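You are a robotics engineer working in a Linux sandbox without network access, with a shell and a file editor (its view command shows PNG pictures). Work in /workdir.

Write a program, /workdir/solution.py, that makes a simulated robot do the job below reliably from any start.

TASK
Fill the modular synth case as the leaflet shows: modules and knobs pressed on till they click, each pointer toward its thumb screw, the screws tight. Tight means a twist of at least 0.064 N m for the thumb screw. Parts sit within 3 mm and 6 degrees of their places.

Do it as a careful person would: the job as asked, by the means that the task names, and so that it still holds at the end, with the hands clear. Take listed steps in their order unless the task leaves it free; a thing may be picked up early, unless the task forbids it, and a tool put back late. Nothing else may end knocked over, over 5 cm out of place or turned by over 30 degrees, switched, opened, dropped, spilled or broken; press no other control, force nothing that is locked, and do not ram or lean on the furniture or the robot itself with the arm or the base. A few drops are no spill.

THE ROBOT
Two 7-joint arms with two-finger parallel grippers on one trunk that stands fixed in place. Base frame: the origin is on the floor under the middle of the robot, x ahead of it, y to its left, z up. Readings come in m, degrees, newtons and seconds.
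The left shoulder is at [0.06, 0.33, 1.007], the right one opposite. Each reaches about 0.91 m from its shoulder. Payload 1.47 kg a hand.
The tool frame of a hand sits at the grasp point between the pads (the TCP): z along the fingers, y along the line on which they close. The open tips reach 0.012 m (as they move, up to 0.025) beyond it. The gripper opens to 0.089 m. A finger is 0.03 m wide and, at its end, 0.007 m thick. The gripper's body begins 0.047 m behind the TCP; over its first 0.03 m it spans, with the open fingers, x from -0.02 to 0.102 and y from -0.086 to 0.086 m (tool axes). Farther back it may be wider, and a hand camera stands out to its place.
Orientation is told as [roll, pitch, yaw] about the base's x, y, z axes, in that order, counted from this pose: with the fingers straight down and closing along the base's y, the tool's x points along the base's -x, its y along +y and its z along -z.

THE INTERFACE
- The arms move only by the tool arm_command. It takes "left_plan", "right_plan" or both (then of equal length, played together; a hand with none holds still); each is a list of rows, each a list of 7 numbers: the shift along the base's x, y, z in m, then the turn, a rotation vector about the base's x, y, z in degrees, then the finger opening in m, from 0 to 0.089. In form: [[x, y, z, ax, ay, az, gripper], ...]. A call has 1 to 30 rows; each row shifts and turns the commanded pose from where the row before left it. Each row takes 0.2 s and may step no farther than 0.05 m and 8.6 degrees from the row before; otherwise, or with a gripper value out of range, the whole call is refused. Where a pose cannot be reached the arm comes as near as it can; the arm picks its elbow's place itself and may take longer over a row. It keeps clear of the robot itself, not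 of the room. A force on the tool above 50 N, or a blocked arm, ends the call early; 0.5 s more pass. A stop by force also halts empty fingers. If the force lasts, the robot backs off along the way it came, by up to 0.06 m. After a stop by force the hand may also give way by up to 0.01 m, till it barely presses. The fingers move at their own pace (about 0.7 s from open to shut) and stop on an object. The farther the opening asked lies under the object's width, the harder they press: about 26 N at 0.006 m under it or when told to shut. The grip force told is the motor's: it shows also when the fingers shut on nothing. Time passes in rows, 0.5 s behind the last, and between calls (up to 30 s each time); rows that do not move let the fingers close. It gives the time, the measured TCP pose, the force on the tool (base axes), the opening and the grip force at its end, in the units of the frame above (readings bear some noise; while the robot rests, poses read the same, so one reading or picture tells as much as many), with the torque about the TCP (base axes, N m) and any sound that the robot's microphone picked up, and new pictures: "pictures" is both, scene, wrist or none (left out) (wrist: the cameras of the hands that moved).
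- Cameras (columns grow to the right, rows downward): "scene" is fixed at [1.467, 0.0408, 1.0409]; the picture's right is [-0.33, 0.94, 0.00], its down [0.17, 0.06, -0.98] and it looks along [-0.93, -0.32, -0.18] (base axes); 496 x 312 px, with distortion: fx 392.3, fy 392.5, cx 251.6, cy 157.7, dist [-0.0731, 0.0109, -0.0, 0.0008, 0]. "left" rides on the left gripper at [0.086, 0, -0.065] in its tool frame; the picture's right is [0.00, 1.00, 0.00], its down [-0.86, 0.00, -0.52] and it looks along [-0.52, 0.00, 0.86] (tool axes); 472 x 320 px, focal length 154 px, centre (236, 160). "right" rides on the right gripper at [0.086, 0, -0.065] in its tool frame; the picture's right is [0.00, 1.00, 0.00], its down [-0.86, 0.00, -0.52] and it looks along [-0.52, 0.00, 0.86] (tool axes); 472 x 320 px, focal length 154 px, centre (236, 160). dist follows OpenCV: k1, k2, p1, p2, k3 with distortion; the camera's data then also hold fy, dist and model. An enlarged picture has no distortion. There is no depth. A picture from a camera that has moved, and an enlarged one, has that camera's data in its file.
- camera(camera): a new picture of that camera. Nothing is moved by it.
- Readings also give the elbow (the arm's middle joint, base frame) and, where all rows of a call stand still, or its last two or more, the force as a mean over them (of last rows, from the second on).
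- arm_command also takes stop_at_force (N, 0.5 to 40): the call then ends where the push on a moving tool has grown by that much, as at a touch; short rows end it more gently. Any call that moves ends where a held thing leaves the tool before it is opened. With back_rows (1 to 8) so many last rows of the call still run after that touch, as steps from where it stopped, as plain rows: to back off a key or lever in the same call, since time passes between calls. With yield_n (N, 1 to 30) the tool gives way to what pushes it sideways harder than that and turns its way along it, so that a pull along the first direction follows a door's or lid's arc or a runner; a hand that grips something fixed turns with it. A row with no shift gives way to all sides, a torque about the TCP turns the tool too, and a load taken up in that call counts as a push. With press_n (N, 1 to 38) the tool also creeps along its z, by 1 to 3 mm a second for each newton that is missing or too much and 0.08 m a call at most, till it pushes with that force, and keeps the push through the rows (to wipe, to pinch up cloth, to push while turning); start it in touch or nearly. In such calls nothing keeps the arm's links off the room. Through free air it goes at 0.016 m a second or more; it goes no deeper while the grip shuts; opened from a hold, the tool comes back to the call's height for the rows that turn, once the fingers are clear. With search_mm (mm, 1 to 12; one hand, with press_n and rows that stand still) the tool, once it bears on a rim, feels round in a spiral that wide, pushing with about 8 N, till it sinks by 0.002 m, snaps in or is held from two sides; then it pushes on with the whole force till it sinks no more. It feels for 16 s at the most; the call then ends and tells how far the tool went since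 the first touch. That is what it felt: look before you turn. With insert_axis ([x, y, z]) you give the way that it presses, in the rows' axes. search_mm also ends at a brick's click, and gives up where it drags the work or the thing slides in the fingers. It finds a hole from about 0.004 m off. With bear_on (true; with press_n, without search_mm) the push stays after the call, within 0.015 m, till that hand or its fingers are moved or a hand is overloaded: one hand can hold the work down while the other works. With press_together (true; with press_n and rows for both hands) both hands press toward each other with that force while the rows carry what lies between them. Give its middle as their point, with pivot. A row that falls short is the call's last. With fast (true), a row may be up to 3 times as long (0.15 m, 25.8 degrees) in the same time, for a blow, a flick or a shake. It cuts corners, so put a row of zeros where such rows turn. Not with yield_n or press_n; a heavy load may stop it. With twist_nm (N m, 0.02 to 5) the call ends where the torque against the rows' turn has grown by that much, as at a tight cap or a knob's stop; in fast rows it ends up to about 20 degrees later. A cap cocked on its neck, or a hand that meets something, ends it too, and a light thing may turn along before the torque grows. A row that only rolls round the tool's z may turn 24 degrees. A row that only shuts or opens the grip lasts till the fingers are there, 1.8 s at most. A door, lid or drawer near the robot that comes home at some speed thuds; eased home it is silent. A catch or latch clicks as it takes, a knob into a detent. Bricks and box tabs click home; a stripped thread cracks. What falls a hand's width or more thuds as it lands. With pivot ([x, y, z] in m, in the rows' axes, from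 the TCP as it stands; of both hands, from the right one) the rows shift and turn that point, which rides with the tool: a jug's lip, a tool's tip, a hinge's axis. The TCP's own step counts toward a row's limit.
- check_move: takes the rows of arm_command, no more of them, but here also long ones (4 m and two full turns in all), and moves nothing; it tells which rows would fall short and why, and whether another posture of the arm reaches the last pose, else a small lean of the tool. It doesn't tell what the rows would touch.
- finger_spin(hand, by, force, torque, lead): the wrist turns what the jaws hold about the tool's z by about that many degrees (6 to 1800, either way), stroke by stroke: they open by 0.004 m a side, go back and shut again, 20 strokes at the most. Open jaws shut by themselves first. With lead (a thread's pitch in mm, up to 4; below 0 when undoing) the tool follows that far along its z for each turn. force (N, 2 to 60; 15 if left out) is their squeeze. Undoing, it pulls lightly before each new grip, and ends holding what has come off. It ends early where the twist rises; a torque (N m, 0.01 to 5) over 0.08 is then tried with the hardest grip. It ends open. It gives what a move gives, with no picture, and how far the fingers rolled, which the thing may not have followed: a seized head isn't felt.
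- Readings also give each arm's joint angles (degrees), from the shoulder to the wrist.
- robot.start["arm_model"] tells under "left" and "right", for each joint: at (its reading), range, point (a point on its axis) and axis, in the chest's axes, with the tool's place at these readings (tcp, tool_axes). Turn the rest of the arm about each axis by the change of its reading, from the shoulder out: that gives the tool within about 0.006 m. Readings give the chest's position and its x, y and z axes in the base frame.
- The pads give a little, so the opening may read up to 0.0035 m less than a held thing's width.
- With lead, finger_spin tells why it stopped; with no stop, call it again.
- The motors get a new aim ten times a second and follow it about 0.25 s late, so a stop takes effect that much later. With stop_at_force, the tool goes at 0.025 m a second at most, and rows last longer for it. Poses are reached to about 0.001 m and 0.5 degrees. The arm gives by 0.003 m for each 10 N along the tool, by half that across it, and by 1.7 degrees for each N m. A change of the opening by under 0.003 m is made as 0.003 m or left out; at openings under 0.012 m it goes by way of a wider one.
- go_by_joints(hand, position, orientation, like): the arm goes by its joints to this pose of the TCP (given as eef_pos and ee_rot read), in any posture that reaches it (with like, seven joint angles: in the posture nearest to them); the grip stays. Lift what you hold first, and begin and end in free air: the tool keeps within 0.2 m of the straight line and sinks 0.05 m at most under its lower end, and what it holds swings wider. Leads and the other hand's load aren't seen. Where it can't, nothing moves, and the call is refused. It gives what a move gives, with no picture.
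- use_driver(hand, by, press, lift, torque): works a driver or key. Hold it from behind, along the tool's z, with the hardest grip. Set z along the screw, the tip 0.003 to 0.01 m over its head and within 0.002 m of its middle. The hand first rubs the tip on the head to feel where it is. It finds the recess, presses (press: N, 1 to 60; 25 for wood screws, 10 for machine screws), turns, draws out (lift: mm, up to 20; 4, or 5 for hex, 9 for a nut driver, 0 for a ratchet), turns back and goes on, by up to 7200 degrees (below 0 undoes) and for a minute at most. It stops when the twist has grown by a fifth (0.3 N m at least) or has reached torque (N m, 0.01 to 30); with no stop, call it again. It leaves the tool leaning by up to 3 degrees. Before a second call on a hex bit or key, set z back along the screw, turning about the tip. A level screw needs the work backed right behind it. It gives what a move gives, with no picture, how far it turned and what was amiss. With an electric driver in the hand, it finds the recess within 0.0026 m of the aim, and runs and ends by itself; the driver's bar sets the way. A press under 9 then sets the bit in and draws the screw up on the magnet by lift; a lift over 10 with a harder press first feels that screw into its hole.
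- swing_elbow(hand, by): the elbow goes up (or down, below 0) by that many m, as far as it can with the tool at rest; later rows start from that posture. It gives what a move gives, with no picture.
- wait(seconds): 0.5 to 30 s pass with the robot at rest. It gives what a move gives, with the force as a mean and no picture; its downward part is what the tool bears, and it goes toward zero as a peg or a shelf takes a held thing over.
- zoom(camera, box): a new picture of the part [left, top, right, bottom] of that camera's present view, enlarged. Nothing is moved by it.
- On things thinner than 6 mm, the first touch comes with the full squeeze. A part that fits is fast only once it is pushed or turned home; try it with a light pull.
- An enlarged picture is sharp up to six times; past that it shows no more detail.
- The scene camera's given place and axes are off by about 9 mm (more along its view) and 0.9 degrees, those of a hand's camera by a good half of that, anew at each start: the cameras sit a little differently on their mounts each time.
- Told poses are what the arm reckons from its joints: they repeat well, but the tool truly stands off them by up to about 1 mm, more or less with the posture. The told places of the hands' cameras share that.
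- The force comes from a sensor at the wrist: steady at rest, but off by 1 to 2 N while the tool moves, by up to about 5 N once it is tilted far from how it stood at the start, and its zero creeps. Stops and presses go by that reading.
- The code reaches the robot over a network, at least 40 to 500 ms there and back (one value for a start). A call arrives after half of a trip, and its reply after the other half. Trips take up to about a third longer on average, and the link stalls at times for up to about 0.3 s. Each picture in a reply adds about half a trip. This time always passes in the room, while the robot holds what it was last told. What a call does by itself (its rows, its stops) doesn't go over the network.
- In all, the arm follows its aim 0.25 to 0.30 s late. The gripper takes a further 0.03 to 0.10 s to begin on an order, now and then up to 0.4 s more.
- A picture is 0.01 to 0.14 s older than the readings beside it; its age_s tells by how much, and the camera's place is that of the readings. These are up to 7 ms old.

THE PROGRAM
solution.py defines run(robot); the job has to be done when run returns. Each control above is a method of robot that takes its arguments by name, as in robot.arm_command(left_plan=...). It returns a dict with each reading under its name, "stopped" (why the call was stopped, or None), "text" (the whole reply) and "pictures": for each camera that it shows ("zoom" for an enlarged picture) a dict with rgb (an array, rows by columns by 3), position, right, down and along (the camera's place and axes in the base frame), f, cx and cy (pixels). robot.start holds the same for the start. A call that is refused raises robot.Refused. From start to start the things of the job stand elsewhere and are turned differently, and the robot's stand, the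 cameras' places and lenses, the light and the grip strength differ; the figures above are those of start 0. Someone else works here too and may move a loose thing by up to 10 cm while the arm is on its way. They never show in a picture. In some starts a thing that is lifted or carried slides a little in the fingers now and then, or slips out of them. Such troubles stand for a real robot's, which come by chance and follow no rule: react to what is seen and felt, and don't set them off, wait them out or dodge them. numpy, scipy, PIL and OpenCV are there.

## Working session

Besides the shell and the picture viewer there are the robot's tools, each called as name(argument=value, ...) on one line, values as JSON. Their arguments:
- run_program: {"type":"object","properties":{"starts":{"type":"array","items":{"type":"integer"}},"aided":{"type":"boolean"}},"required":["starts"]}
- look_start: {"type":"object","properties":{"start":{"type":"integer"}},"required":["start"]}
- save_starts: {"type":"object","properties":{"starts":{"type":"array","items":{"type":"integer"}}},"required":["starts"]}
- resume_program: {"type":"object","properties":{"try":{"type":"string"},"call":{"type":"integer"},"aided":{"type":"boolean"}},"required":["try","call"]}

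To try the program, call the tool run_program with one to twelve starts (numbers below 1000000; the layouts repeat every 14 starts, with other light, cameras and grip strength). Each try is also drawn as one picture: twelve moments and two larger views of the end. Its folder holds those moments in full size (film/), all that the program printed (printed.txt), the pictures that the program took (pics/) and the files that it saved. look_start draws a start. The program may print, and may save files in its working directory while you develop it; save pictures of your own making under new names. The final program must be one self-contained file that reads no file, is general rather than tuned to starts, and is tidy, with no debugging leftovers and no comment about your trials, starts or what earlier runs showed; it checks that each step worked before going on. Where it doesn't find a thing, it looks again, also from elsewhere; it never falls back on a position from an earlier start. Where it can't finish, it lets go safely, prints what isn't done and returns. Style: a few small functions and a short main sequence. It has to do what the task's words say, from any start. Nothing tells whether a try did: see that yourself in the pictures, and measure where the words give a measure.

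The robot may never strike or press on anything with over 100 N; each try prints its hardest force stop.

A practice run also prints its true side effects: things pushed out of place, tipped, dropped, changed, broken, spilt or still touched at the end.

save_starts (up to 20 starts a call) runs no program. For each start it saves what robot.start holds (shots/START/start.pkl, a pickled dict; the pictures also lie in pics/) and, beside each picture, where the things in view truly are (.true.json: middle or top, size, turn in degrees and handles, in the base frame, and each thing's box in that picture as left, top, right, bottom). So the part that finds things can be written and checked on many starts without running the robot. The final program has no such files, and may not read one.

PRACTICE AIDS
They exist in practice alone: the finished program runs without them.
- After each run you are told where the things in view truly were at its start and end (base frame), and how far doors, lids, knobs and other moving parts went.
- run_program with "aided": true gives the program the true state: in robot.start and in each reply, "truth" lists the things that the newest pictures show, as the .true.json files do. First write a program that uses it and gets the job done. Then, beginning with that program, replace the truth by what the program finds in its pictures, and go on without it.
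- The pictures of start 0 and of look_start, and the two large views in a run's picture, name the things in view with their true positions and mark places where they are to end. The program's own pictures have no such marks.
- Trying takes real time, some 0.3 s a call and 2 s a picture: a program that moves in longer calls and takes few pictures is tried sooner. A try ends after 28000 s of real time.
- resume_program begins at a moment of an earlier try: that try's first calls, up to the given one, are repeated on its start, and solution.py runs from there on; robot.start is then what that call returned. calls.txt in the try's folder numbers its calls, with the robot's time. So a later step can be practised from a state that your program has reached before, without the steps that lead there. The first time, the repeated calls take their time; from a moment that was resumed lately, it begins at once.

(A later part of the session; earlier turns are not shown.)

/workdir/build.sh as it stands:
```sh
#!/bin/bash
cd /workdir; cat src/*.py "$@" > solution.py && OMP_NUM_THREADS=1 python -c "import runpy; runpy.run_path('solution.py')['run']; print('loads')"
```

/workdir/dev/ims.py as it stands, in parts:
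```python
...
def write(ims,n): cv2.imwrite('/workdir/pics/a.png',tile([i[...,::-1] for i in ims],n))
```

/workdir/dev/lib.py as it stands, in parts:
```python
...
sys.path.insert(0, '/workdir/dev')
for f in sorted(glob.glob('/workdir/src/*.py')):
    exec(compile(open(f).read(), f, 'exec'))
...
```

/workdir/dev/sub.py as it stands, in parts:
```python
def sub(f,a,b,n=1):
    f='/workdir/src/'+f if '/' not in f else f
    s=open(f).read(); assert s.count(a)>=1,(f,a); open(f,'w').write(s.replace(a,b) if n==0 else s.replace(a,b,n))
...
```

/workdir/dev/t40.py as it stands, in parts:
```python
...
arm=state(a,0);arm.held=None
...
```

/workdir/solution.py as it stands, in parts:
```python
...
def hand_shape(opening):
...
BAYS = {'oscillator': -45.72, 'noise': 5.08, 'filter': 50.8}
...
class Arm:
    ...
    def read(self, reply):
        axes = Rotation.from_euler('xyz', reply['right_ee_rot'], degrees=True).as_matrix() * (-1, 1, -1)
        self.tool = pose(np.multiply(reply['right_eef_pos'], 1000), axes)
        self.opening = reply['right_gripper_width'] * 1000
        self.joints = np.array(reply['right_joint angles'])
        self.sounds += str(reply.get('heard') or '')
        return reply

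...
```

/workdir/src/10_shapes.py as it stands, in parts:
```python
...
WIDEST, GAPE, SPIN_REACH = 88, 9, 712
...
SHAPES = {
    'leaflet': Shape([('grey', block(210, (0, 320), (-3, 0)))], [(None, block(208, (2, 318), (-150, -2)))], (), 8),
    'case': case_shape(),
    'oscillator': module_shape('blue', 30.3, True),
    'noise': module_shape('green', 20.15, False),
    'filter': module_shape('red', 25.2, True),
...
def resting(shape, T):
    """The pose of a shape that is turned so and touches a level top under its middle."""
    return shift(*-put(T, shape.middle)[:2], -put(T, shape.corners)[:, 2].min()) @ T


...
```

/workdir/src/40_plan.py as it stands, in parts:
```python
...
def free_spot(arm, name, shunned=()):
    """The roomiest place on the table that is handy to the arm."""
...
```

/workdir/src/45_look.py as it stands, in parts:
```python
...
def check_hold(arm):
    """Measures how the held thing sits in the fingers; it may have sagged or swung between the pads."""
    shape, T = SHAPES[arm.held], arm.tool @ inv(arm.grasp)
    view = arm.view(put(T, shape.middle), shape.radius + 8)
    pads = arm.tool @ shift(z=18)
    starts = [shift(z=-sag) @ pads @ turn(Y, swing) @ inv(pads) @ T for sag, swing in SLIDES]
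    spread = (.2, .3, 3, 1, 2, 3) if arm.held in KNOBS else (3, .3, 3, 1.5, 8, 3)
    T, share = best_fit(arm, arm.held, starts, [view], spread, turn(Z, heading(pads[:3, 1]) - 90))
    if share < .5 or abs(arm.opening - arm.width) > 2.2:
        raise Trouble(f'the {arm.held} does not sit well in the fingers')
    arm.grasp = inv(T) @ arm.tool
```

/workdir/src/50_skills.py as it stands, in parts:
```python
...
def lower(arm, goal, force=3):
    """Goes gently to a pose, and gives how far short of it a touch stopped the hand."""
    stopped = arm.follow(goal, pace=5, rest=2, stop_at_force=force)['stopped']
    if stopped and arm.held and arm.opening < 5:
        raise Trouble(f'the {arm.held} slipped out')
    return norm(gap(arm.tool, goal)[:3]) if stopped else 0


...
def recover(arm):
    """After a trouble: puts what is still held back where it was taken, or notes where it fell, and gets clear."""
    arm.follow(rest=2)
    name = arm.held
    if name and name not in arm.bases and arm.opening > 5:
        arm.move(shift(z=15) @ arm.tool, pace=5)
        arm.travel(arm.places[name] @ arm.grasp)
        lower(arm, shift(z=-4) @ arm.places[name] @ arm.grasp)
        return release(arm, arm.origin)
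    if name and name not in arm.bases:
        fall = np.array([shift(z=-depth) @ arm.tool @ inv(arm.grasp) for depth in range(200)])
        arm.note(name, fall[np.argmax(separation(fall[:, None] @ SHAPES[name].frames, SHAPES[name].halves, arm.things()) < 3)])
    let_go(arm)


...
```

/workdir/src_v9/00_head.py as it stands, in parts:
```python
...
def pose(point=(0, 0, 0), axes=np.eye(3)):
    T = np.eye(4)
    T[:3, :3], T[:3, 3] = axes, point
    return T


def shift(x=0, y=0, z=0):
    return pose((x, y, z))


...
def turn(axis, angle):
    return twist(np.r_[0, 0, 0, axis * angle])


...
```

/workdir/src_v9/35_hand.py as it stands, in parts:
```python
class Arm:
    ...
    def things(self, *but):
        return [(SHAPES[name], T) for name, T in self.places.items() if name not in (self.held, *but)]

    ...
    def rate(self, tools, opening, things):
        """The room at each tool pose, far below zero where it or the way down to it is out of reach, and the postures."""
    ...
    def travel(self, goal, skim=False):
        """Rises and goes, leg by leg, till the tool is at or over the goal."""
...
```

```bash
cd /workdir && cat src/20_vision.py src/25_chart.py dev/trace.py dev/sub.py dev/t40.py
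```

```text
# ---------------------------------------------------------------- fitting shapes to pictures

class View:
    """A picture of the hand's camera, with the camera's pose and the hand that may hide things in it."""

    def __init__(self, picture, camera, hand):
        self.rgb = picture['rgb'].astype(np.float32)
        self.f, self.centre = picture['f'], np.array([picture['cx'], picture['cy']]) - .5
        self.camera, self.hand = camera, hand

    def pixels(self, points):
        p = put(inv(self.camera), points)
        return p[..., :2] / np.maximum(p[..., 2:], 1) * self.f + self.centre

    def shows(self, pixels):
        return ((pixels > 2) & (pixels < np.array(self.rgb.shape[1::-1]) - 3)).all(-1)

    def unhidden(self):
        """One at the pixels that the hand does not cover, else zero."""
        rows, columns = self.rgb.shape[:2]
        u, v = np.meshgrid(np.arange(4, columns, 8), np.arange(4, rows, 8))
        rays = put(self.camera, np.stack([u - self.centre[0], v - self.centre[1], 0 * u + self.f], -1).reshape(-1, 3))
        free = ~hidden(rays, self.camera[:3, 3], [self.hand]).reshape(u.shape)
        return cv2.resize(cv2.erode(free.astype(np.float32), np.ones((3, 3))), (columns, rows))

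    def sample(self, pixels):
        return cv2.remap(self.rgb, pixels.astype(np.float32), None, cv2.INTER_LINEAR, borderMode=cv2.BORDER_REPLICATE)


def hidden(points, eye, things, beyond=0):
    """Whether the things cut the lines of sight to the points, or their sequels by that many lengths."""
    if len(points) > 4000:
        return np.concatenate([hidden(part, eye, things, beyond) for part in np.array_split(points, 2)])
    cut = np.zeros(len(points), bool)
    for shape, T in things:
        enter, leave = shape.crossings(put(inv(T), points), put(inv(T), eye))
        cut |= (np.maximum(enter, -beyond) < np.minimum(leave, 1)).any(0)
    return cut


def outline(shape, T, eye, others=(), beyond=0):
    """The outline and the marks of a shape, as far as they can be seen from the eye."""
    rays = put(inv(T), eye) - shape.edges[:, 0]
    one, other = np.einsum('nfi,ni->fn', shape.edges[:, 2:], rays / norm(rays, axis=1)[:, None])
    edges = shape.edges[(one * other < 0) & ((one != -other) | (abs(one) > .3))]
    return edges[~hidden(put(T, edges[:, 0]), eye, [(shape, T), *others], beyond)]


def find_edges(view, T, edges, reach, dark):
    """Looks across each edge for the picture's own: gives its normal, its place along that, and its strength."""
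    at, ahead, out = (view.pixels(put(T, edges[:, 0] + .1 * v)) for v in (0, edges[:, 1], edges[:, 2] + edges[:, 3]))
    along = (ahead - at) / (norm(ahead - at, axis=1)[:, None] + 1e-9)
    across = along[:, ::-1] * (-1, 1)
    across[((out - at) * across).sum(1) < 0] *= -1
    step = max(.5, reach / 12)
    offsets = np.arange(-16, 17) * step
    spots = at[:, None] + offsets[:, None] * across[:, None]
    profile = np.mean([view.sample(spots + k * max(1, step) * along[:, None]) for k in range(-2, 3)], 0)
    slope = gaussian_filter1d(profile, max(1, .8 / step), axis=1, order=1)
    strength = np.maximum(slope.mean(2), 0) if dark else norm(slope, axis=2)
    peaks = (strength >= np.roll(strength, 1, 1)) & (strength >= np.roll(strength, -1, 1)) & (abs(offsets) <= reach)
    best = np.argmax(peaks * np.sqrt(strength) * np.exp(-(offsets / reach) ** 2), 1).clip(1, 31)
    a, b, c = (strength[np.arange(len(at)), best + k] for k in (-1, 0, 1))
    offset = offsets[best] + step * np.clip(.5 * (a - c) / np.minimum(a - 2 * b + c, -1e-6), -.5, .5)
    return across, (at * across).sum(1) + offset, peaks.any(1) * np.clip(b / 4, 0, 1)


def align(scene, spread, reaches):
    """Finds the unknowns that put the edges of shapes on those in the pictures, and the share of edges that agree.

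    scene(x) lists (view, shape, pose, things that may hide it); spread tells how far each unknown may be from zero."""
    x, prior, share = np.zeros(len(spread)), np.diag(np.array(spread, float) ** -2), 0
    for reach in reaches:
        found = []
        for (view, shape, T, others), *nudged in zip(scene(x), *(scene(x + d) for d in np.eye(len(x)) * .01)):
            eye, fingers = view.camera[:3, 3], shape is view.hand[0]
            edges = outline(shape, T, eye, others, 3 * fingers)
            edges = edges[view.shows(view.pixels(put(T, edges[:, 0])))]
            if len(edges) > 4:
                width = max(2, reach * view.f / norm(put(T, edges[:, 0].mean(0)) - eye))
                across, target, weight = find_edges(view, T, edges, width, fingers)
                places = np.array([(view.pixels(put(P, edges[:, 0])) * across).sum(1) for P in (T, *(n[2] for n in nudged))])
                found.append(((places[1:] - places[0]).T / .01, places[0] - target, weight, np.full(len(edges), width)))
        if not found:
            return x, 0
        J, miss, weight, width = (np.concatenate(v) for v in zip(*found))
        step = np.zeros(len(x))
        for softness in (.6, .6, .3, .3, .3):
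            w = weight / (1 + ((miss + J @ step) / (softness * width)) ** 2) ** 2 / (width / 2) ** 2
            step = np.linalg.solve(J.T @ (J * w[:, None]) + prior, -J.T @ (w * miss) - prior @ x)
        x += step
        share = np.mean(np.minimum(2 * weight, 1) * (abs(miss + J @ step) < width / 2))
    return x, share


def fit(parts, T, views, others, spread, reaches, axes=np.eye(4)):
    """Refines the pose of a thing made of parts (shape, pose on it); spread is told along and about the axes given."""
    frame = pose(put(T, parts[0][0].middle), axes[:3, :3])
    local = inv(frame) @ T

    def scene(x):
        things = [(shape, frame @ twist(x) @ local @ seat) for shape, seat in parts]
        return [(view, *thing, [view.hand, *things, *others]) for view in views for thing in things]

    x, share = align(scene, spread, reaches)
    return frame @ twist(x) @ local, share


# ---------------------------------------------------------------- searching the table

COLOURS = ('blue', 'red', 'green', 'brown', 'steel', 'grey', 'black')


def colour_shares(shade):
    """How much each pixel looks like each of the colours; shade is the logarithm of its ratio to white."""
    r, g, b = cv2.GaussianBlur(shade, (0, 0), 1).transpose(2, 0, 1)
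    dark = -2.5 * (np.maximum(g, np.maximum(r, b)) + .85)
    plain = 1.5 - 6 * np.hypot(r - g, b - g)
    shares = (3 * (b - r - .42), 3 * (r - g - .35), 4 * (g - np.maximum(r, b)), 3 * np.minimum(g - b - .05, r - g + .1),
              plain, np.minimum(plain, 1 - dark), np.maximum(dark, np.minimum(plain, dark + 1)))
    return np.clip(np.stack(shares, -1), 0, 1)


def level_grid(middle, size, cell):
    """Points that cover a level rectangle."""
    x, y = np.meshgrid(*(np.arange(-half, half, cell) for half in size), indexing='ij')
    return np.stack([x, y, 0 * x], -1) + middle


def rough_height(views, grid):
    """The height under the grid at which the fine patterns of all views lie on each other best."""
    def agreement(depth):
        patterns = []
        for view in views:
            pixels = view.pixels(grid - depth * Z)
            shade = np.log(view.sample(pixels).mean(2) + 10)
            fine = cv2.GaussianBlur(shade, (0, 0), .7) - cv2.GaussianBlur(shade, (0, 0), 1)
            patterns.append(np.tanh(300 * fine) * view.shows(pixels))
        return np.mean(np.sum(patterns, 0) ** 2 - np.sum(np.square(patterns), 0))

    return grid[0, 0, 2] - max(np.arange(120, 450, 8), key=agreement)


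def top_view(shape, T, cell):
    """What a resting thing shows from above: some samples of its edges, and some spots of each of its colours."""
    random = np.random.default_rng(0)
    edges = shape.edges @ T[:3, :3].T + np.outer((1, 0, 0, 0), T[:3, 3])
    edges = edges[((edges[:, 2, 2] > .02) != (edges[:, 3, 2] > .02)) & (abs(edges[:, 1, 2]) < .9) & (edges[:, 0, 2] < 64)]
    edges = random.permutation(edges[~hidden(edges[:, 0], 1e5 * Z, [(shape, T)])])[:80]
    corners = put(T, shape.corners)
    floor = random.uniform(corners.min(0), corners.max(0), (900, 3)) * (1, 1, 0)
    enter, leave = shape.crossings(put(inv(T), floor), put(inv(T), floor + Z))
    tops = np.where(enter < leave, leave, -1)
    points, colours = floor + tops.max(0)[:, None] * Z, np.array(shape.colours)[tops.argmax(0)]
    spots = {colour: points[(colours == colour) & (abs(points[:, 2] - 32) < 32)] for colour in COLOURS}
    least = 900 * 6 * cell ** 2 / np.ptp(corners[:, :2], axis=0).prod()
    return edges, {colour: points[:24] for colour, points in spots.items() if len(points) > least}


def overlap(plane, i, j):
    """The part of a plane that it still covers itself when it is shifted by some cells."""
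    return plane[max(i, 0):plane.shape[0] + i, max(j, 0):plane.shape[1] + j]


class Chart:
    """What some views show of edges and colours, laid out on level planes over a grid on the table."""

    def __init__(self, views, grid, white):
        self.grid, self.cell = grid, norm(grid[0, 1] - grid[0, 0])
        self.planes = np.zeros((17, len(COLOURS) + 2, *grid.shape[:2]), np.float32)
        seen = np.zeros_like(self.planes[:, :1])
        for view in views:
            shade = np.log((view.rgb + 8) / (white + 8))
            pictures = cv2.GaussianBlur(shade, (0, 0), .8), colour_shares(shade), view.unhidden()
            for layer in range(17):
                pixels = view.pixels(grid + 4 * layer * Z).astype(np.float32)
                shade, colours, shown = (cv2.remap(picture, pixels, None, cv2.INTER_LINEAR) for picture in pictures)
                dx, dy = (cv2.Sobel(shade, -1, k, 1 - k) for k in (0, 1))
                edge = np.stack([dx * dx - dy * dy, 2 * dx * dy, dx * dx + dy * dy]).sum(-1)
                shown = cv2.erode(shown, np.ones((3, 3)))
                self.planes[layer] += shown * np.vstack([colours.transpose(2, 0, 1), edge[:2] / (edge[2] + .3)])
                seen[layer] += shown
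        self.planes /= seen + .1

    def match(self, shape, rest):
        """For each cell, the best agreement of a thing that rests there, and its yaw."""
        edges, spots = top_view(shape, rest, self.cell)
        size = self.grid.shape[:2]

        def mean(points, channel, weights=1):
            total = np.zeros(size, np.float32)
            cells = np.rint(points / (self.cell, self.cell, 4)).astype(int).tolist()
            for (i, j, layer), weight in zip(cells, np.broadcast_to(weights, len(cells)) / len(cells)):
                part = overlap(total, -i, -j)
                cv2.scaleAdd(overlap(self.planes[layer, channel], i, j), weight, part, part)
            return total

        best, yaws = np.zeros(size), np.zeros(size)
        for yaw in np.linspace(0, 360, 2 * int(min(shape.radius, 140) / 2 + 8), endpoint=False):
            spin, double = turn(Z, yaw), np.radians(2 * (heading(edges[:, 1].T) + yaw))
            score = -mean(put(spin, edges[:, 0]), -2, np.cos(double)) - mean(put(spin, edges[:, 0]), -1, np.sin(double))
            for colour, points in spots.items():
                share = mean(put(spin, points), COLOURS.index(colour))
                if shape.radius < 30 and colour == shape.colours[0]:
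                    share -= mean(put(spin, circle(*put(rest, shape.middle), shape.radius + 3, 16)), COLOURS.index(colour))
                score *= np.maximum(share + .05, 0) ** (1 / len(spots))
            yaws[score > best] = yaw
            best = np.maximum(best, score)
        return best, yaws

    def candidates(self, shape, ways, free, apart):
        """The scores and poses at which a thing matches in the free cells, some way apart, the best first."""
        scores, yaws = np.swapaxes([self.match(shape, rest) for rest in ways], 0, 1)
        scores *= free
        while scores.max() > .05:
            k, *cell = np.unravel_index(scores.argmax(), scores.shape)
            place = self.grid[(*cell,)]
            yield scores.max(), shift(*place) @ turn(Z, yaws[(k, *cell)]) @ ways[k]
            scores[:, norm(self.grid - place, axis=2) < apart] = 0


def white_of(views):
    sample = np.vstack([view.rgb[::4, ::4].reshape(-1, 3) for view in views])
    return np.median(sample[sample.min(1) >= np.percentile(sample.min(1), 98)], 0)




# ---- development tracing
import time as _time, traceback as _tb, pickle as _pickle
np.set_printoptions(precision=1, suppress=True, linewidth=220)
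_S = dict(n=0, calls=0, clock=0, log=[], ims=[])
def _say(*a): _S['log'].append(f"[{_S['calls']} t{_S['clock']:.0f}] " + ' '.join(str(v) for v in a))
class _Robot:
    def __init__(s, r): s._r = r; s.start = r.start; s.Refused = r.Refused
    def __getattr__(s, k):
        f = getattr(s._r, k)
        def g(**a):
            _S['calls'] += 1
            arm = _S.get('arm')
            if k == 'go_by_joints' and 'leaflet' in arm.places:
                q = np.linspace(arm.joints, a['like'], 15); P = arm.linkage.forward(q)[0]
                _say('  SWING', arm.joints.round(), np.round(a['like']), 'dev', norm(P[:, :3, 3] - arm.tool[:3, 3], axis=1).max().round(), 'room', arm.room(P, q, arm.opening, arm.things(), arm.load()).min().round(), 'leaf', arm.room(P, q, arm.opening, arm.things(*LOOSE, 'table')).min().round())
                a0 = dict(a)
            r = f(**a); _S['clock'] = r.get('clock', _S['clock'])
            opts = {n: v for n, v in a.items() if 'plan' not in n and k != 'go_by_joints'}
            if k != 'zoom' and (r.get('stopped') or r.get('heard') or k != 'arm_command' or 'press_n' in a or 'yield_n' in a or max(map(abs, r['right_contact_force'])) > 5):
                _say('  *', k, opts, '| stop:', (r.get('stopped') or '').replace('(right hand)', '').replace('the force on the tool changed by as much as was asked', 'touch').split('; the commanded')[0], '| heard:', r.get('heard'), 'F', r.get('right_contact_force'), 'T', r.get('right_torque'), 'p', r.get('right_eef_pos'), 'w', r.get('right_gripper_width'), 'q', r.get('right_joint angles'),
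                     {n: v for n, v in r.items() if not n.startswith(('left', 'right', 'chest', 'stopped')) and n not in ('text', 'pictures', 'clock', 'stopped', 'heard', 'truth')})
            return r
        return g
def _wrap(name):
    f = globals()[name]
    def g(arm, *a, **k):
        _say(name, *[v if isinstance(v, (str, int, float, np.integer)) else '' for v in a], 'q', arm.joints.round())
        try: return f(arm, *a, **k)
        except Trouble as e:
            if not hasattr(e, 'told'): _say('!! TROUBLE', e); e.told = 1; _S.setdefault('troubles', []).append(f"[{_S['calls']}] {str(e).replace('(right hand)', '').split('; the comm')[0]}")
            raise
    globals()[name] = g
for _n in ('survey', 'locate', 'set_down', 'let_go', 'plug_in', 'push_on', 'fasten', 'stand', 'bring_case', 'draw_case', 'tow', 'recover', 'sits_well'):
    if _n in globals(): _wrap(_n)
_best_fit = best_fit
def best_fit(arm, name, starts, views, *a, **k):
    T, share = _best_fit(arm, name, starts, views, *a, **k)
    ref = arm.tool @ inv(arm.grasp) if name == arm.held else arm.places.get(name)
    _S['n'] += 1
    if T is None: _say('  fit', _S['n'], name, 'no candidate')
    else: _say('  fit', _S['n'], name, 'held' * (name == arm.held), f'{share:.2f}', put(T, SHAPES[name].middle), 'd', '' if ref is None else gap(ref @ shift(*SHAPES[name].middle), T @ shift(*SHAPES[name].middle)))
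    if len(views) == 1:
        v = views[0]; im = np.ascontiguousarray(v.rgb.astype(np.uint8))
        if T is not None:
            for u, w in v.pixels(put(T, outline(SHAPES[name], T, v.camera[:3, 3], [v.hand])[:, 0])):
                if abs(u) < 3000 and abs(w) < 3000: cv2.circle(im, (int(u * 8), int(w * 8)), 7, (255, 0, 255), -1, cv2.LINE_AA, 3)
        cv2.putText(im, f"{_S['n']} {name} {share:.2f}", (4, 16), 0, .55, (255, 255, 0), 2)
        _S['ims'].append(dict(n=_S['n'], name=name, jpg=cv2.imencode('.jpg', im[..., ::-1])[1], raw=cv2.imencode('.jpg', v.rgb.astype(np.uint8)[..., ::-1], [1, 95])[1], f=v.f, centre=v.centre, camera=v.camera, tool=arm.tool, opening=arm.opening,
                              T=T, starts=list(starts), args=a, places=dict(arm.places), held=arm.held, grasp=arm.grasp, white=arm.white, share=share))
    return T, share
_plan = plan
def plan(arm, name, goals, *a, **k):
    t = _time.time()
    r = _plan(arm, name, goals, *a, **k)
    if not r: _say('plan', name, 'none'); return r
    g, (base, seat), last = r
    G, w, c = [v[g] for v in grasps(name)]; A = arm.places[name] @ G; B = arm.places[base] @ seat @ G
    tl = lambda T: round(np.degrees(np.arccos(np.clip(-T[2, 2], -1, 1))))
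    _say('plan', name, f'w{w:.0f} c{c:.2f} t{tl(A)}@{heading(A[:3,2]):.0f} > t{tl(B)}@{heading(B[:3,2]):.0f}', base, B[:3, 3], last, f'{_time.time() - t:.1f}s')
    return r
_Arm = Arm
class Arm(_Arm):
    def __init__(s, r): super().__init__(r); _S['arm'] = s
_survey = survey
def survey(arm):
    views = _survey(arm)
    _S.setdefault('surveys', []).append(dict(call=_S['calls'], views=[dict(raw=cv2.imencode('.jpg', v.rgb.astype(np.uint8)[..., ::-1], [1, 95])[1], f=v.f, centre=v.centre, camera=v.camera, tool=v.hand[1], opening=88, view=v if 'surveys' not in _S or not _S['surveys'] else None) for v in views]))
    return views
_sits_well = sits_well
def sits_well(arm, name):
    r = _sits_well(arm, name); b, S = SEATS[name]
    _S.setdefault('seats', {})[name] = gap(arm.places[b] @ S, arm.places[name])[[0, 1, 5]].round(1).tolist()
    return r
def _post(arm): pass
_run = run
def run(robot):
    try: _run(_Robot(robot)); _post(_S['arm'])
    except Exception as e:
        _say(_tb.format_exc()); print('EXC', repr(e)[:200])
    print(_S.get('seats'))
    print('troubles:', _S.get('troubles'), 'clock', _S['clock'], 'calls', _S['calls'])
    open('trace.txt', 'w').write('\n'.join(_S['log']) + '\n')
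    _pickle.dump(_S['ims'], open('ims.pkl', 'wb'))
    for S in _S.get('surveys', []):
        for v in S['views']:
            view = v.pop('view')
            if view: v['camera'] = view.camera
    _pickle.dump(_S.get('surveys', []), open('surveys.pkl', 'wb'))
    import resource; print('MB', resource.getrusage(resource.RUSAGE_SELF).ru_maxrss // 1024)
def sub(f,a,b,n=1):
    f='/workdir/src/'+f if '/' not in f else f
    s=open(f).read(); assert s.count(a)>=1,(f,a); open(f,'w').write(s.replace(a,b) if n==0 else s.replace(a,b,n))
def put_def(f,name,text):
    """replace a top-level def or method"""
    import re
    f='/workdir/src/'+f; s=open(f).read()
    m=re.search(r'^( *)def '+name+r'\(',s,re.M); assert m,(f,name)
    ind=m.group(1); e=re.search(r'\n+(?=^'+ind+r'[^\s]|^[^\s]|\Z)',s[m.end():],re.M)
    open(f,'w').write(s[:m.start()]+text.strip('\n')+s[m.end()+e.start():])
from t2 import *
import tracemalloc,time,resource
rss=lambda:resource.getrusage(resource.RUSAGE_SELF).ru_maxrss//1024
print('rss',rss())
I=ims(42,506);a=[i for i in I.values() if i['name']=='noise' and not i['held']][-1]
first=[i for i in I.values() if i['name']=='noise' and all(n in i['places'] for n in LOOSE)][-8]
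a=[i for i in I.values() if i['name']=='red knob' and all(n in i['places'] for n in LOOSE)][2]
a=[i for i in I.values() if i['name']=='oscillator' and i['held']][0]
arm=state(a,0);arm.held=None
arm.bench = ConvexHull(np.vstack([put(arm.places[name], SHAPES[name].corners) for name in LOOSE])[:, :2]).equations
views=surveys(42,506)[0][1];del I
print('rss',rss(),views[0].rgb.shape)
tracemalloc.start()
def m(label,f):
    tracemalloc.reset_peak();c0=tracemalloc.get_traced_memory()[0];t=time.time();r=f();c,p=tracemalloc.get_traced_memory()
    print(label,'peak',(p-c0)>>20,'kept',(c-c0)>>20,f'{time.time()-t:.1f}s',flush=True);return r
ch=m('chart',lambda:Chart(views,arm.grid,arm.white))
for n in('leaflet','case','screw 1'): m('sight '+n,lambda:sightings(arm,n,ch,rests(n),8))
del ch
m('rough',lambda:rough_height(views,arm.grid))
for n in (*BAYS,*KNOBS,*SCREWS): m('grasps '+n,lambda:print(len(grasps(n)[0]),end=' '))
m('plan noise',lambda:plan(arm,'noise',[SEATS['noise']]))
m('plan screw',lambda:plan(arm,'screw 1',[('block', shift(z=16) @ shift(z=-3) @ turn(Z, a) @ turn(Y, 5) @ shift(z=4)) for a in range(0, 360, 15)]))
for n in('filter','red knob','screw 2'): m('stage '+n,lambda:strain(arm,n,[arm.places[b]@T for b,T in stages(arm,n)],arm.things(n)))
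m('slide',lambda:plan_slide(arm,lambda cases: holes_handy(arm, cases, 900),150))
m('tow',lambda:plan_tow(arm,'filter'))
m('free',lambda:free_spot(arm,'filter'))
print('rss',rss())
```

```bash
cd /workdir && cp -r src src_v10 && cd dev && python - <<'E'
from sub import *
sub('50_skills.py','''    """After a trouble: puts what is still held back where it was taken, or notes where it fell, and gets clear."""''','''    """After a trouble: puts down what is still held, or notes where it fell, and gets clear."""''')
sub('50_skills.py','''        arm.travel(arm.places[name] @ arm.grasp)
        lower(arm, shift(z=-4) @ arm.places[name] @ arm.grasp)
''','''        goal = refuge(arm, name)
        arm.travel(goal)
        lower(arm, shift(z=-4) @ goal)
''')
sub('40_plan.py','''def plan(arm, name''','''def refuge(arm, name):
    """The tool's pose for being rid of the held thing: on a free spot if it came from the table, else where it was taken."""
    spot, lying = free_spot(arm, name), resting(SHAPES[name], pose(axes=arm.places[name][:3, :3]))
    tools = np.array([spot @ turn(Z, yaw) @ lying @ arm.grasp for yaw in (0, 30, -30, 60, -60, 90, -90)])
    usable = (arm.origin == 'table') & (arm.rate(tools, arm.width + GAPE, arm.things('table'))[0] > 15)
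    return tools[usable.argmax()] if usable.any() else arm.places[name] @ arm.grasp


def plan(arm, name''')
E
cd .. && ./build.sh && cd dev && OMP_NUM_THREADS=1 python t40.py; sed -n 1,60p t2.py
```

```text
loads
rss 83
rss 113 (320, 472, 3)
chart peak 91 kept 54 1.7s
sight leaflet peak 7 kept 0 0.7s
sight case peak 7 kept 0 0.9s
sight screw 1 peak 10 kept 0 1.4s
rough peak 12 kept 0 2.5s
450 grasps oscillator peak 10 kept 0 10.3s
680 grasps noise peak 9 kept 0 7.6s
426 grasps filter peak 9 kept 0 10.2s
7916 grasps blue knob peak 11 kept 1 2.3s
7916 grasps red knob peak 11 kept 1 2.2s
7334 grasps screw 1 peak 9 kept 1 2.1s
7334 grasps screw 2 peak 9 kept 1 2.0s
7334 grasps screw 3 peak 9 kept 1 2.0s
plan noise peak 23 kept 0 3.4s
plan screw peak 22 kept 0 1.0s
stage filter peak 13 kept 0 1.9s
stage red knob peak 113 kept 3 6.2s
stage screw 2 peak 87 kept 2 5.4s
slide peak 6 kept 1 1.7s
tow peak 12 kept 0 0.3s
free peak 0 kept 0 0.0s
rss 263
from surv import *
# assembly fit versus single fits, in the views of the case
def state(i,s):
    arm=Arm(FakeRobot(0));arm.places=dict(i['places']);arm.tool=i['tool'];arm.held=i['held'];arm.grasp=i['grasp'];arm.white=i['white'];arm.opening=i['opening']
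    arm.grid=level_grid(arm.linkage.shoulder+(620,170,0),(330,440),2.5);arm.grid[...,2]=arm.places['table'][2,3]
    for n,(b,S) in SEATS.items():
        if n in arm.places and n!=arm.held and near(arm.places[n],arm.places[b]@S,6,8 if n not in SCREWS else 400): arm.bases[n]=b
    return arm
if __name__=='__main__':
  for run,s in [(19,4),(19,9),(19,10),(19,12),(19,13),(17,2),(17,7)]:
    I=ims(run,s)
    for i in I.values():
        arm=state(i,s)
        if i['name']=='case' and not i['held'] and len([b for b in BAYS if b in arm.bases])==3:
            v=view_of(i);T,share=best_fit(arm,'case',[i['T']],[v]);arm.note('case',T)
            out=[]
            for m in BAYS:
                arm.places[m]=T@SEATS[m][1]
                M,sh=best_fit(arm,m,[T@SEATS[m][1]],[v],(1,1,.01,.01,.01,1))
                out.append((gap(SEATS[m][1],inv(T)@M)[[0,1,5]].round(1).tolist(),round(sh,2)))
            print(run,s,i['n'],round(share,2),gap(i['T'],T).round(1),out)
```

```bash
cd /workdir && cat dev/tr.sh; grep -n "TROUBLE" runs/045_start626/trace.txt | head; cat dev/drop4.py; cat dev/t44.py
```

```text
#!/bin/bash
# tr.sh run start from to [width]
grep -v "^ " runs/$(printf %03d $1)_start$2/trace.txt | awk -v a=$3 -v b=$4 '{n=substr($1,2)+0; if (n>=a && n<=b) print}' | sed 's/  */ /g; s/| heard: None //; s/| stop: |//; s/ {}$//; s/arm_command//' | cut -c1-${5:-230}
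151:[179 t313] !! TROUBLE the filter does not sit well in the fingers
204:[337 t569] !! TROUBLE the screw 3 was not found
229:[430 t714] !! TROUBLE the screw 3 was not found
258:[536 t879] !! TROUBLE the screw 3 was not found
285:[634 t1031] !! TROUBLE the screw 3 was not found
316:[728 t1178] !! TROUBLE the screw 3 was not found
343:[825 t1330] !! TROUBLE the screw 3 was not found
368:[920 t1482] !! TROUBLE the screw 3 was not found
381:[952 t1561] !! TROUBLE dropped
422:[1072 t1748] !! TROUBLE dropped


# ---- injected drops beside the case
_hover = hover
_D = dict(count={})
def hover(arm, base, seat):
    rng = _D.setdefault('rng', np.random.default_rng(int(_time.time() * 1000) % 2 ** 31))
    name = arm.held
    if name not in BAYS and _D["count"].get(name, 0) < 1 and rng.random() < (.7 if name in SCREWS else 1):
        _D['count'][name] = 1
        r = 9.5 if name in SCREWS else 12
        spots = [(x, s * (67 + r), 0) for x in np.linspace(-90, 90, 7) for s in (1, -1)] + [(s * (119 + r), y, 0) for y in (-40, 0, 40) for s in (1, -1)]
        now = put(arm.tool @ inv(arm.grasp), SHAPES[name].middle)
        for k in rng.permutation(len(spots)):
            p = put(arm.places['case'], spots[k])
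            if norm((p - arm.linkage.shoulder)[:2]) > 720: continue
            tools = np.array([shift(*(p + h * Z - now)) @ arm.tool for h in range(70, 10, -2)])
            room, q = arm.rate(tools, arm.opening + GAPE, arm.things())
            ok = np.cumprod(room > 2).sum()
            if ok:
                arm.travel(tools[0], skim=True); arm.settle(tools[0]); lower(arm, tools[ok - 1])
                arm.grip(arm.opening + GAPE); arm.follow(shift(z=30) @ arm.tool); arm.grip(0)
                _say('DROP', name, p, arm.tool[:3, 3])
                _S.setdefault('troubles', []).append(f"[{_S['calls']}] DROP {name[:3]}")
                raise Trouble('dropped')
    return _hover(arm, base, seat)
_draw = draw_case
def draw_case(arm, way):
    _S.setdefault('troubles', []).append(f"[{_S['calls']}] draw {len(way)}")
    return _draw(arm, way)
from t2 import *
import os
def go(run,s,k=0):
    f=f'/workdir/runs/{run:03d}_start{s}/surveys.pkl'
    if not os.path.exists(f): return
    views=surveys(run,s)[k][1]
    arm=Arm(FakeRobot(0));arm.white=white_of(views);arm.grid=level_grid(arm.linkage.shoulder+(620,170,0),(330,440),2.5)
    for z in (729.5,735):
        arm.grid[...,2]=z;arm.places={'table':shift(z=z)}
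        ch=Chart(views,arm.grid,arm.white)
        found=sightings(arm,'leaflet',ch,rests('leaflet'),4,60)
        print(run,s,z,' | '.join(f"{sc:.2f} {best_fit(arm,'leaflet',[T],views)[1]:.2f} {T[0,3]:.0f},{T[1,3]:.0f},{heading(T[:,0]):.0f}" for sc,T in found),flush=True)
for a in sys.argv[1:]: go(*map(int,a.split(',')))
```

```bash
cd /workdir/dev && python - <<'E'
from sub import *
import glob
sub('45_look.py',"    if share < .5 or abs(","    if share < (.6 if arm.held in BAYS else .5) or abs(")
for f in sorted(glob.glob('/workdir/src/*.py')):
    s=open(f).read().strip('\n')+'\n'
    if not f.endswith('00_head.py'): s='\n\n'+s
    open(f,'w').write(s)
E
cd .. && ./build.sh && cd dev && OMP_NUM_THREADS=1 python - <<'E'
from t2 import *
import tracemalloc,time
tracemalloc.start()
t=time.time()
for o in np.arange(10,12,.1): h=hand_shape(round(o,1))
print(tracemalloc.get_traced_memory()[0]/20/1e6,'MB each',(time.time()-t)/20,'s',h.edges.shape)
E
cd ..; python -m pyflakes solution.py 2>&1 | head; awk 'length>140' solution.py | wc -l; python - <<'E'
import re
s=open('/workdir/solution.py').read()
print(len(re.findall(r'\n\n\n\n',s)), [m.group(0)[:60] for m in re.finditer(r'[^\n]\n\n?(def|class|@cache|# ---)[^\n]*',s) if not m.group(0).startswith('-') and not m.group(0).startswith('e\ndef')])
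E
```

```text
loads
0.2023651 MB each 0.04576534032821655 s (1816, 4, 3)
python3.13: No module named pyflakes
4
0 ['s\n\ndef block(x, y, z, bevel=0):', 's\n\nclass View:', 'm\n\nclass Linkage:', 's\n\ndef faces(name):', 'g\n\ndef lower(arm, goal, force=3):', 'b\n\ndef clicked(arm):', 'b\n\ndef park(arm):']
```

```bash
cd /workdir && ./build.sh dev/trace.py
```

```text
loads
```

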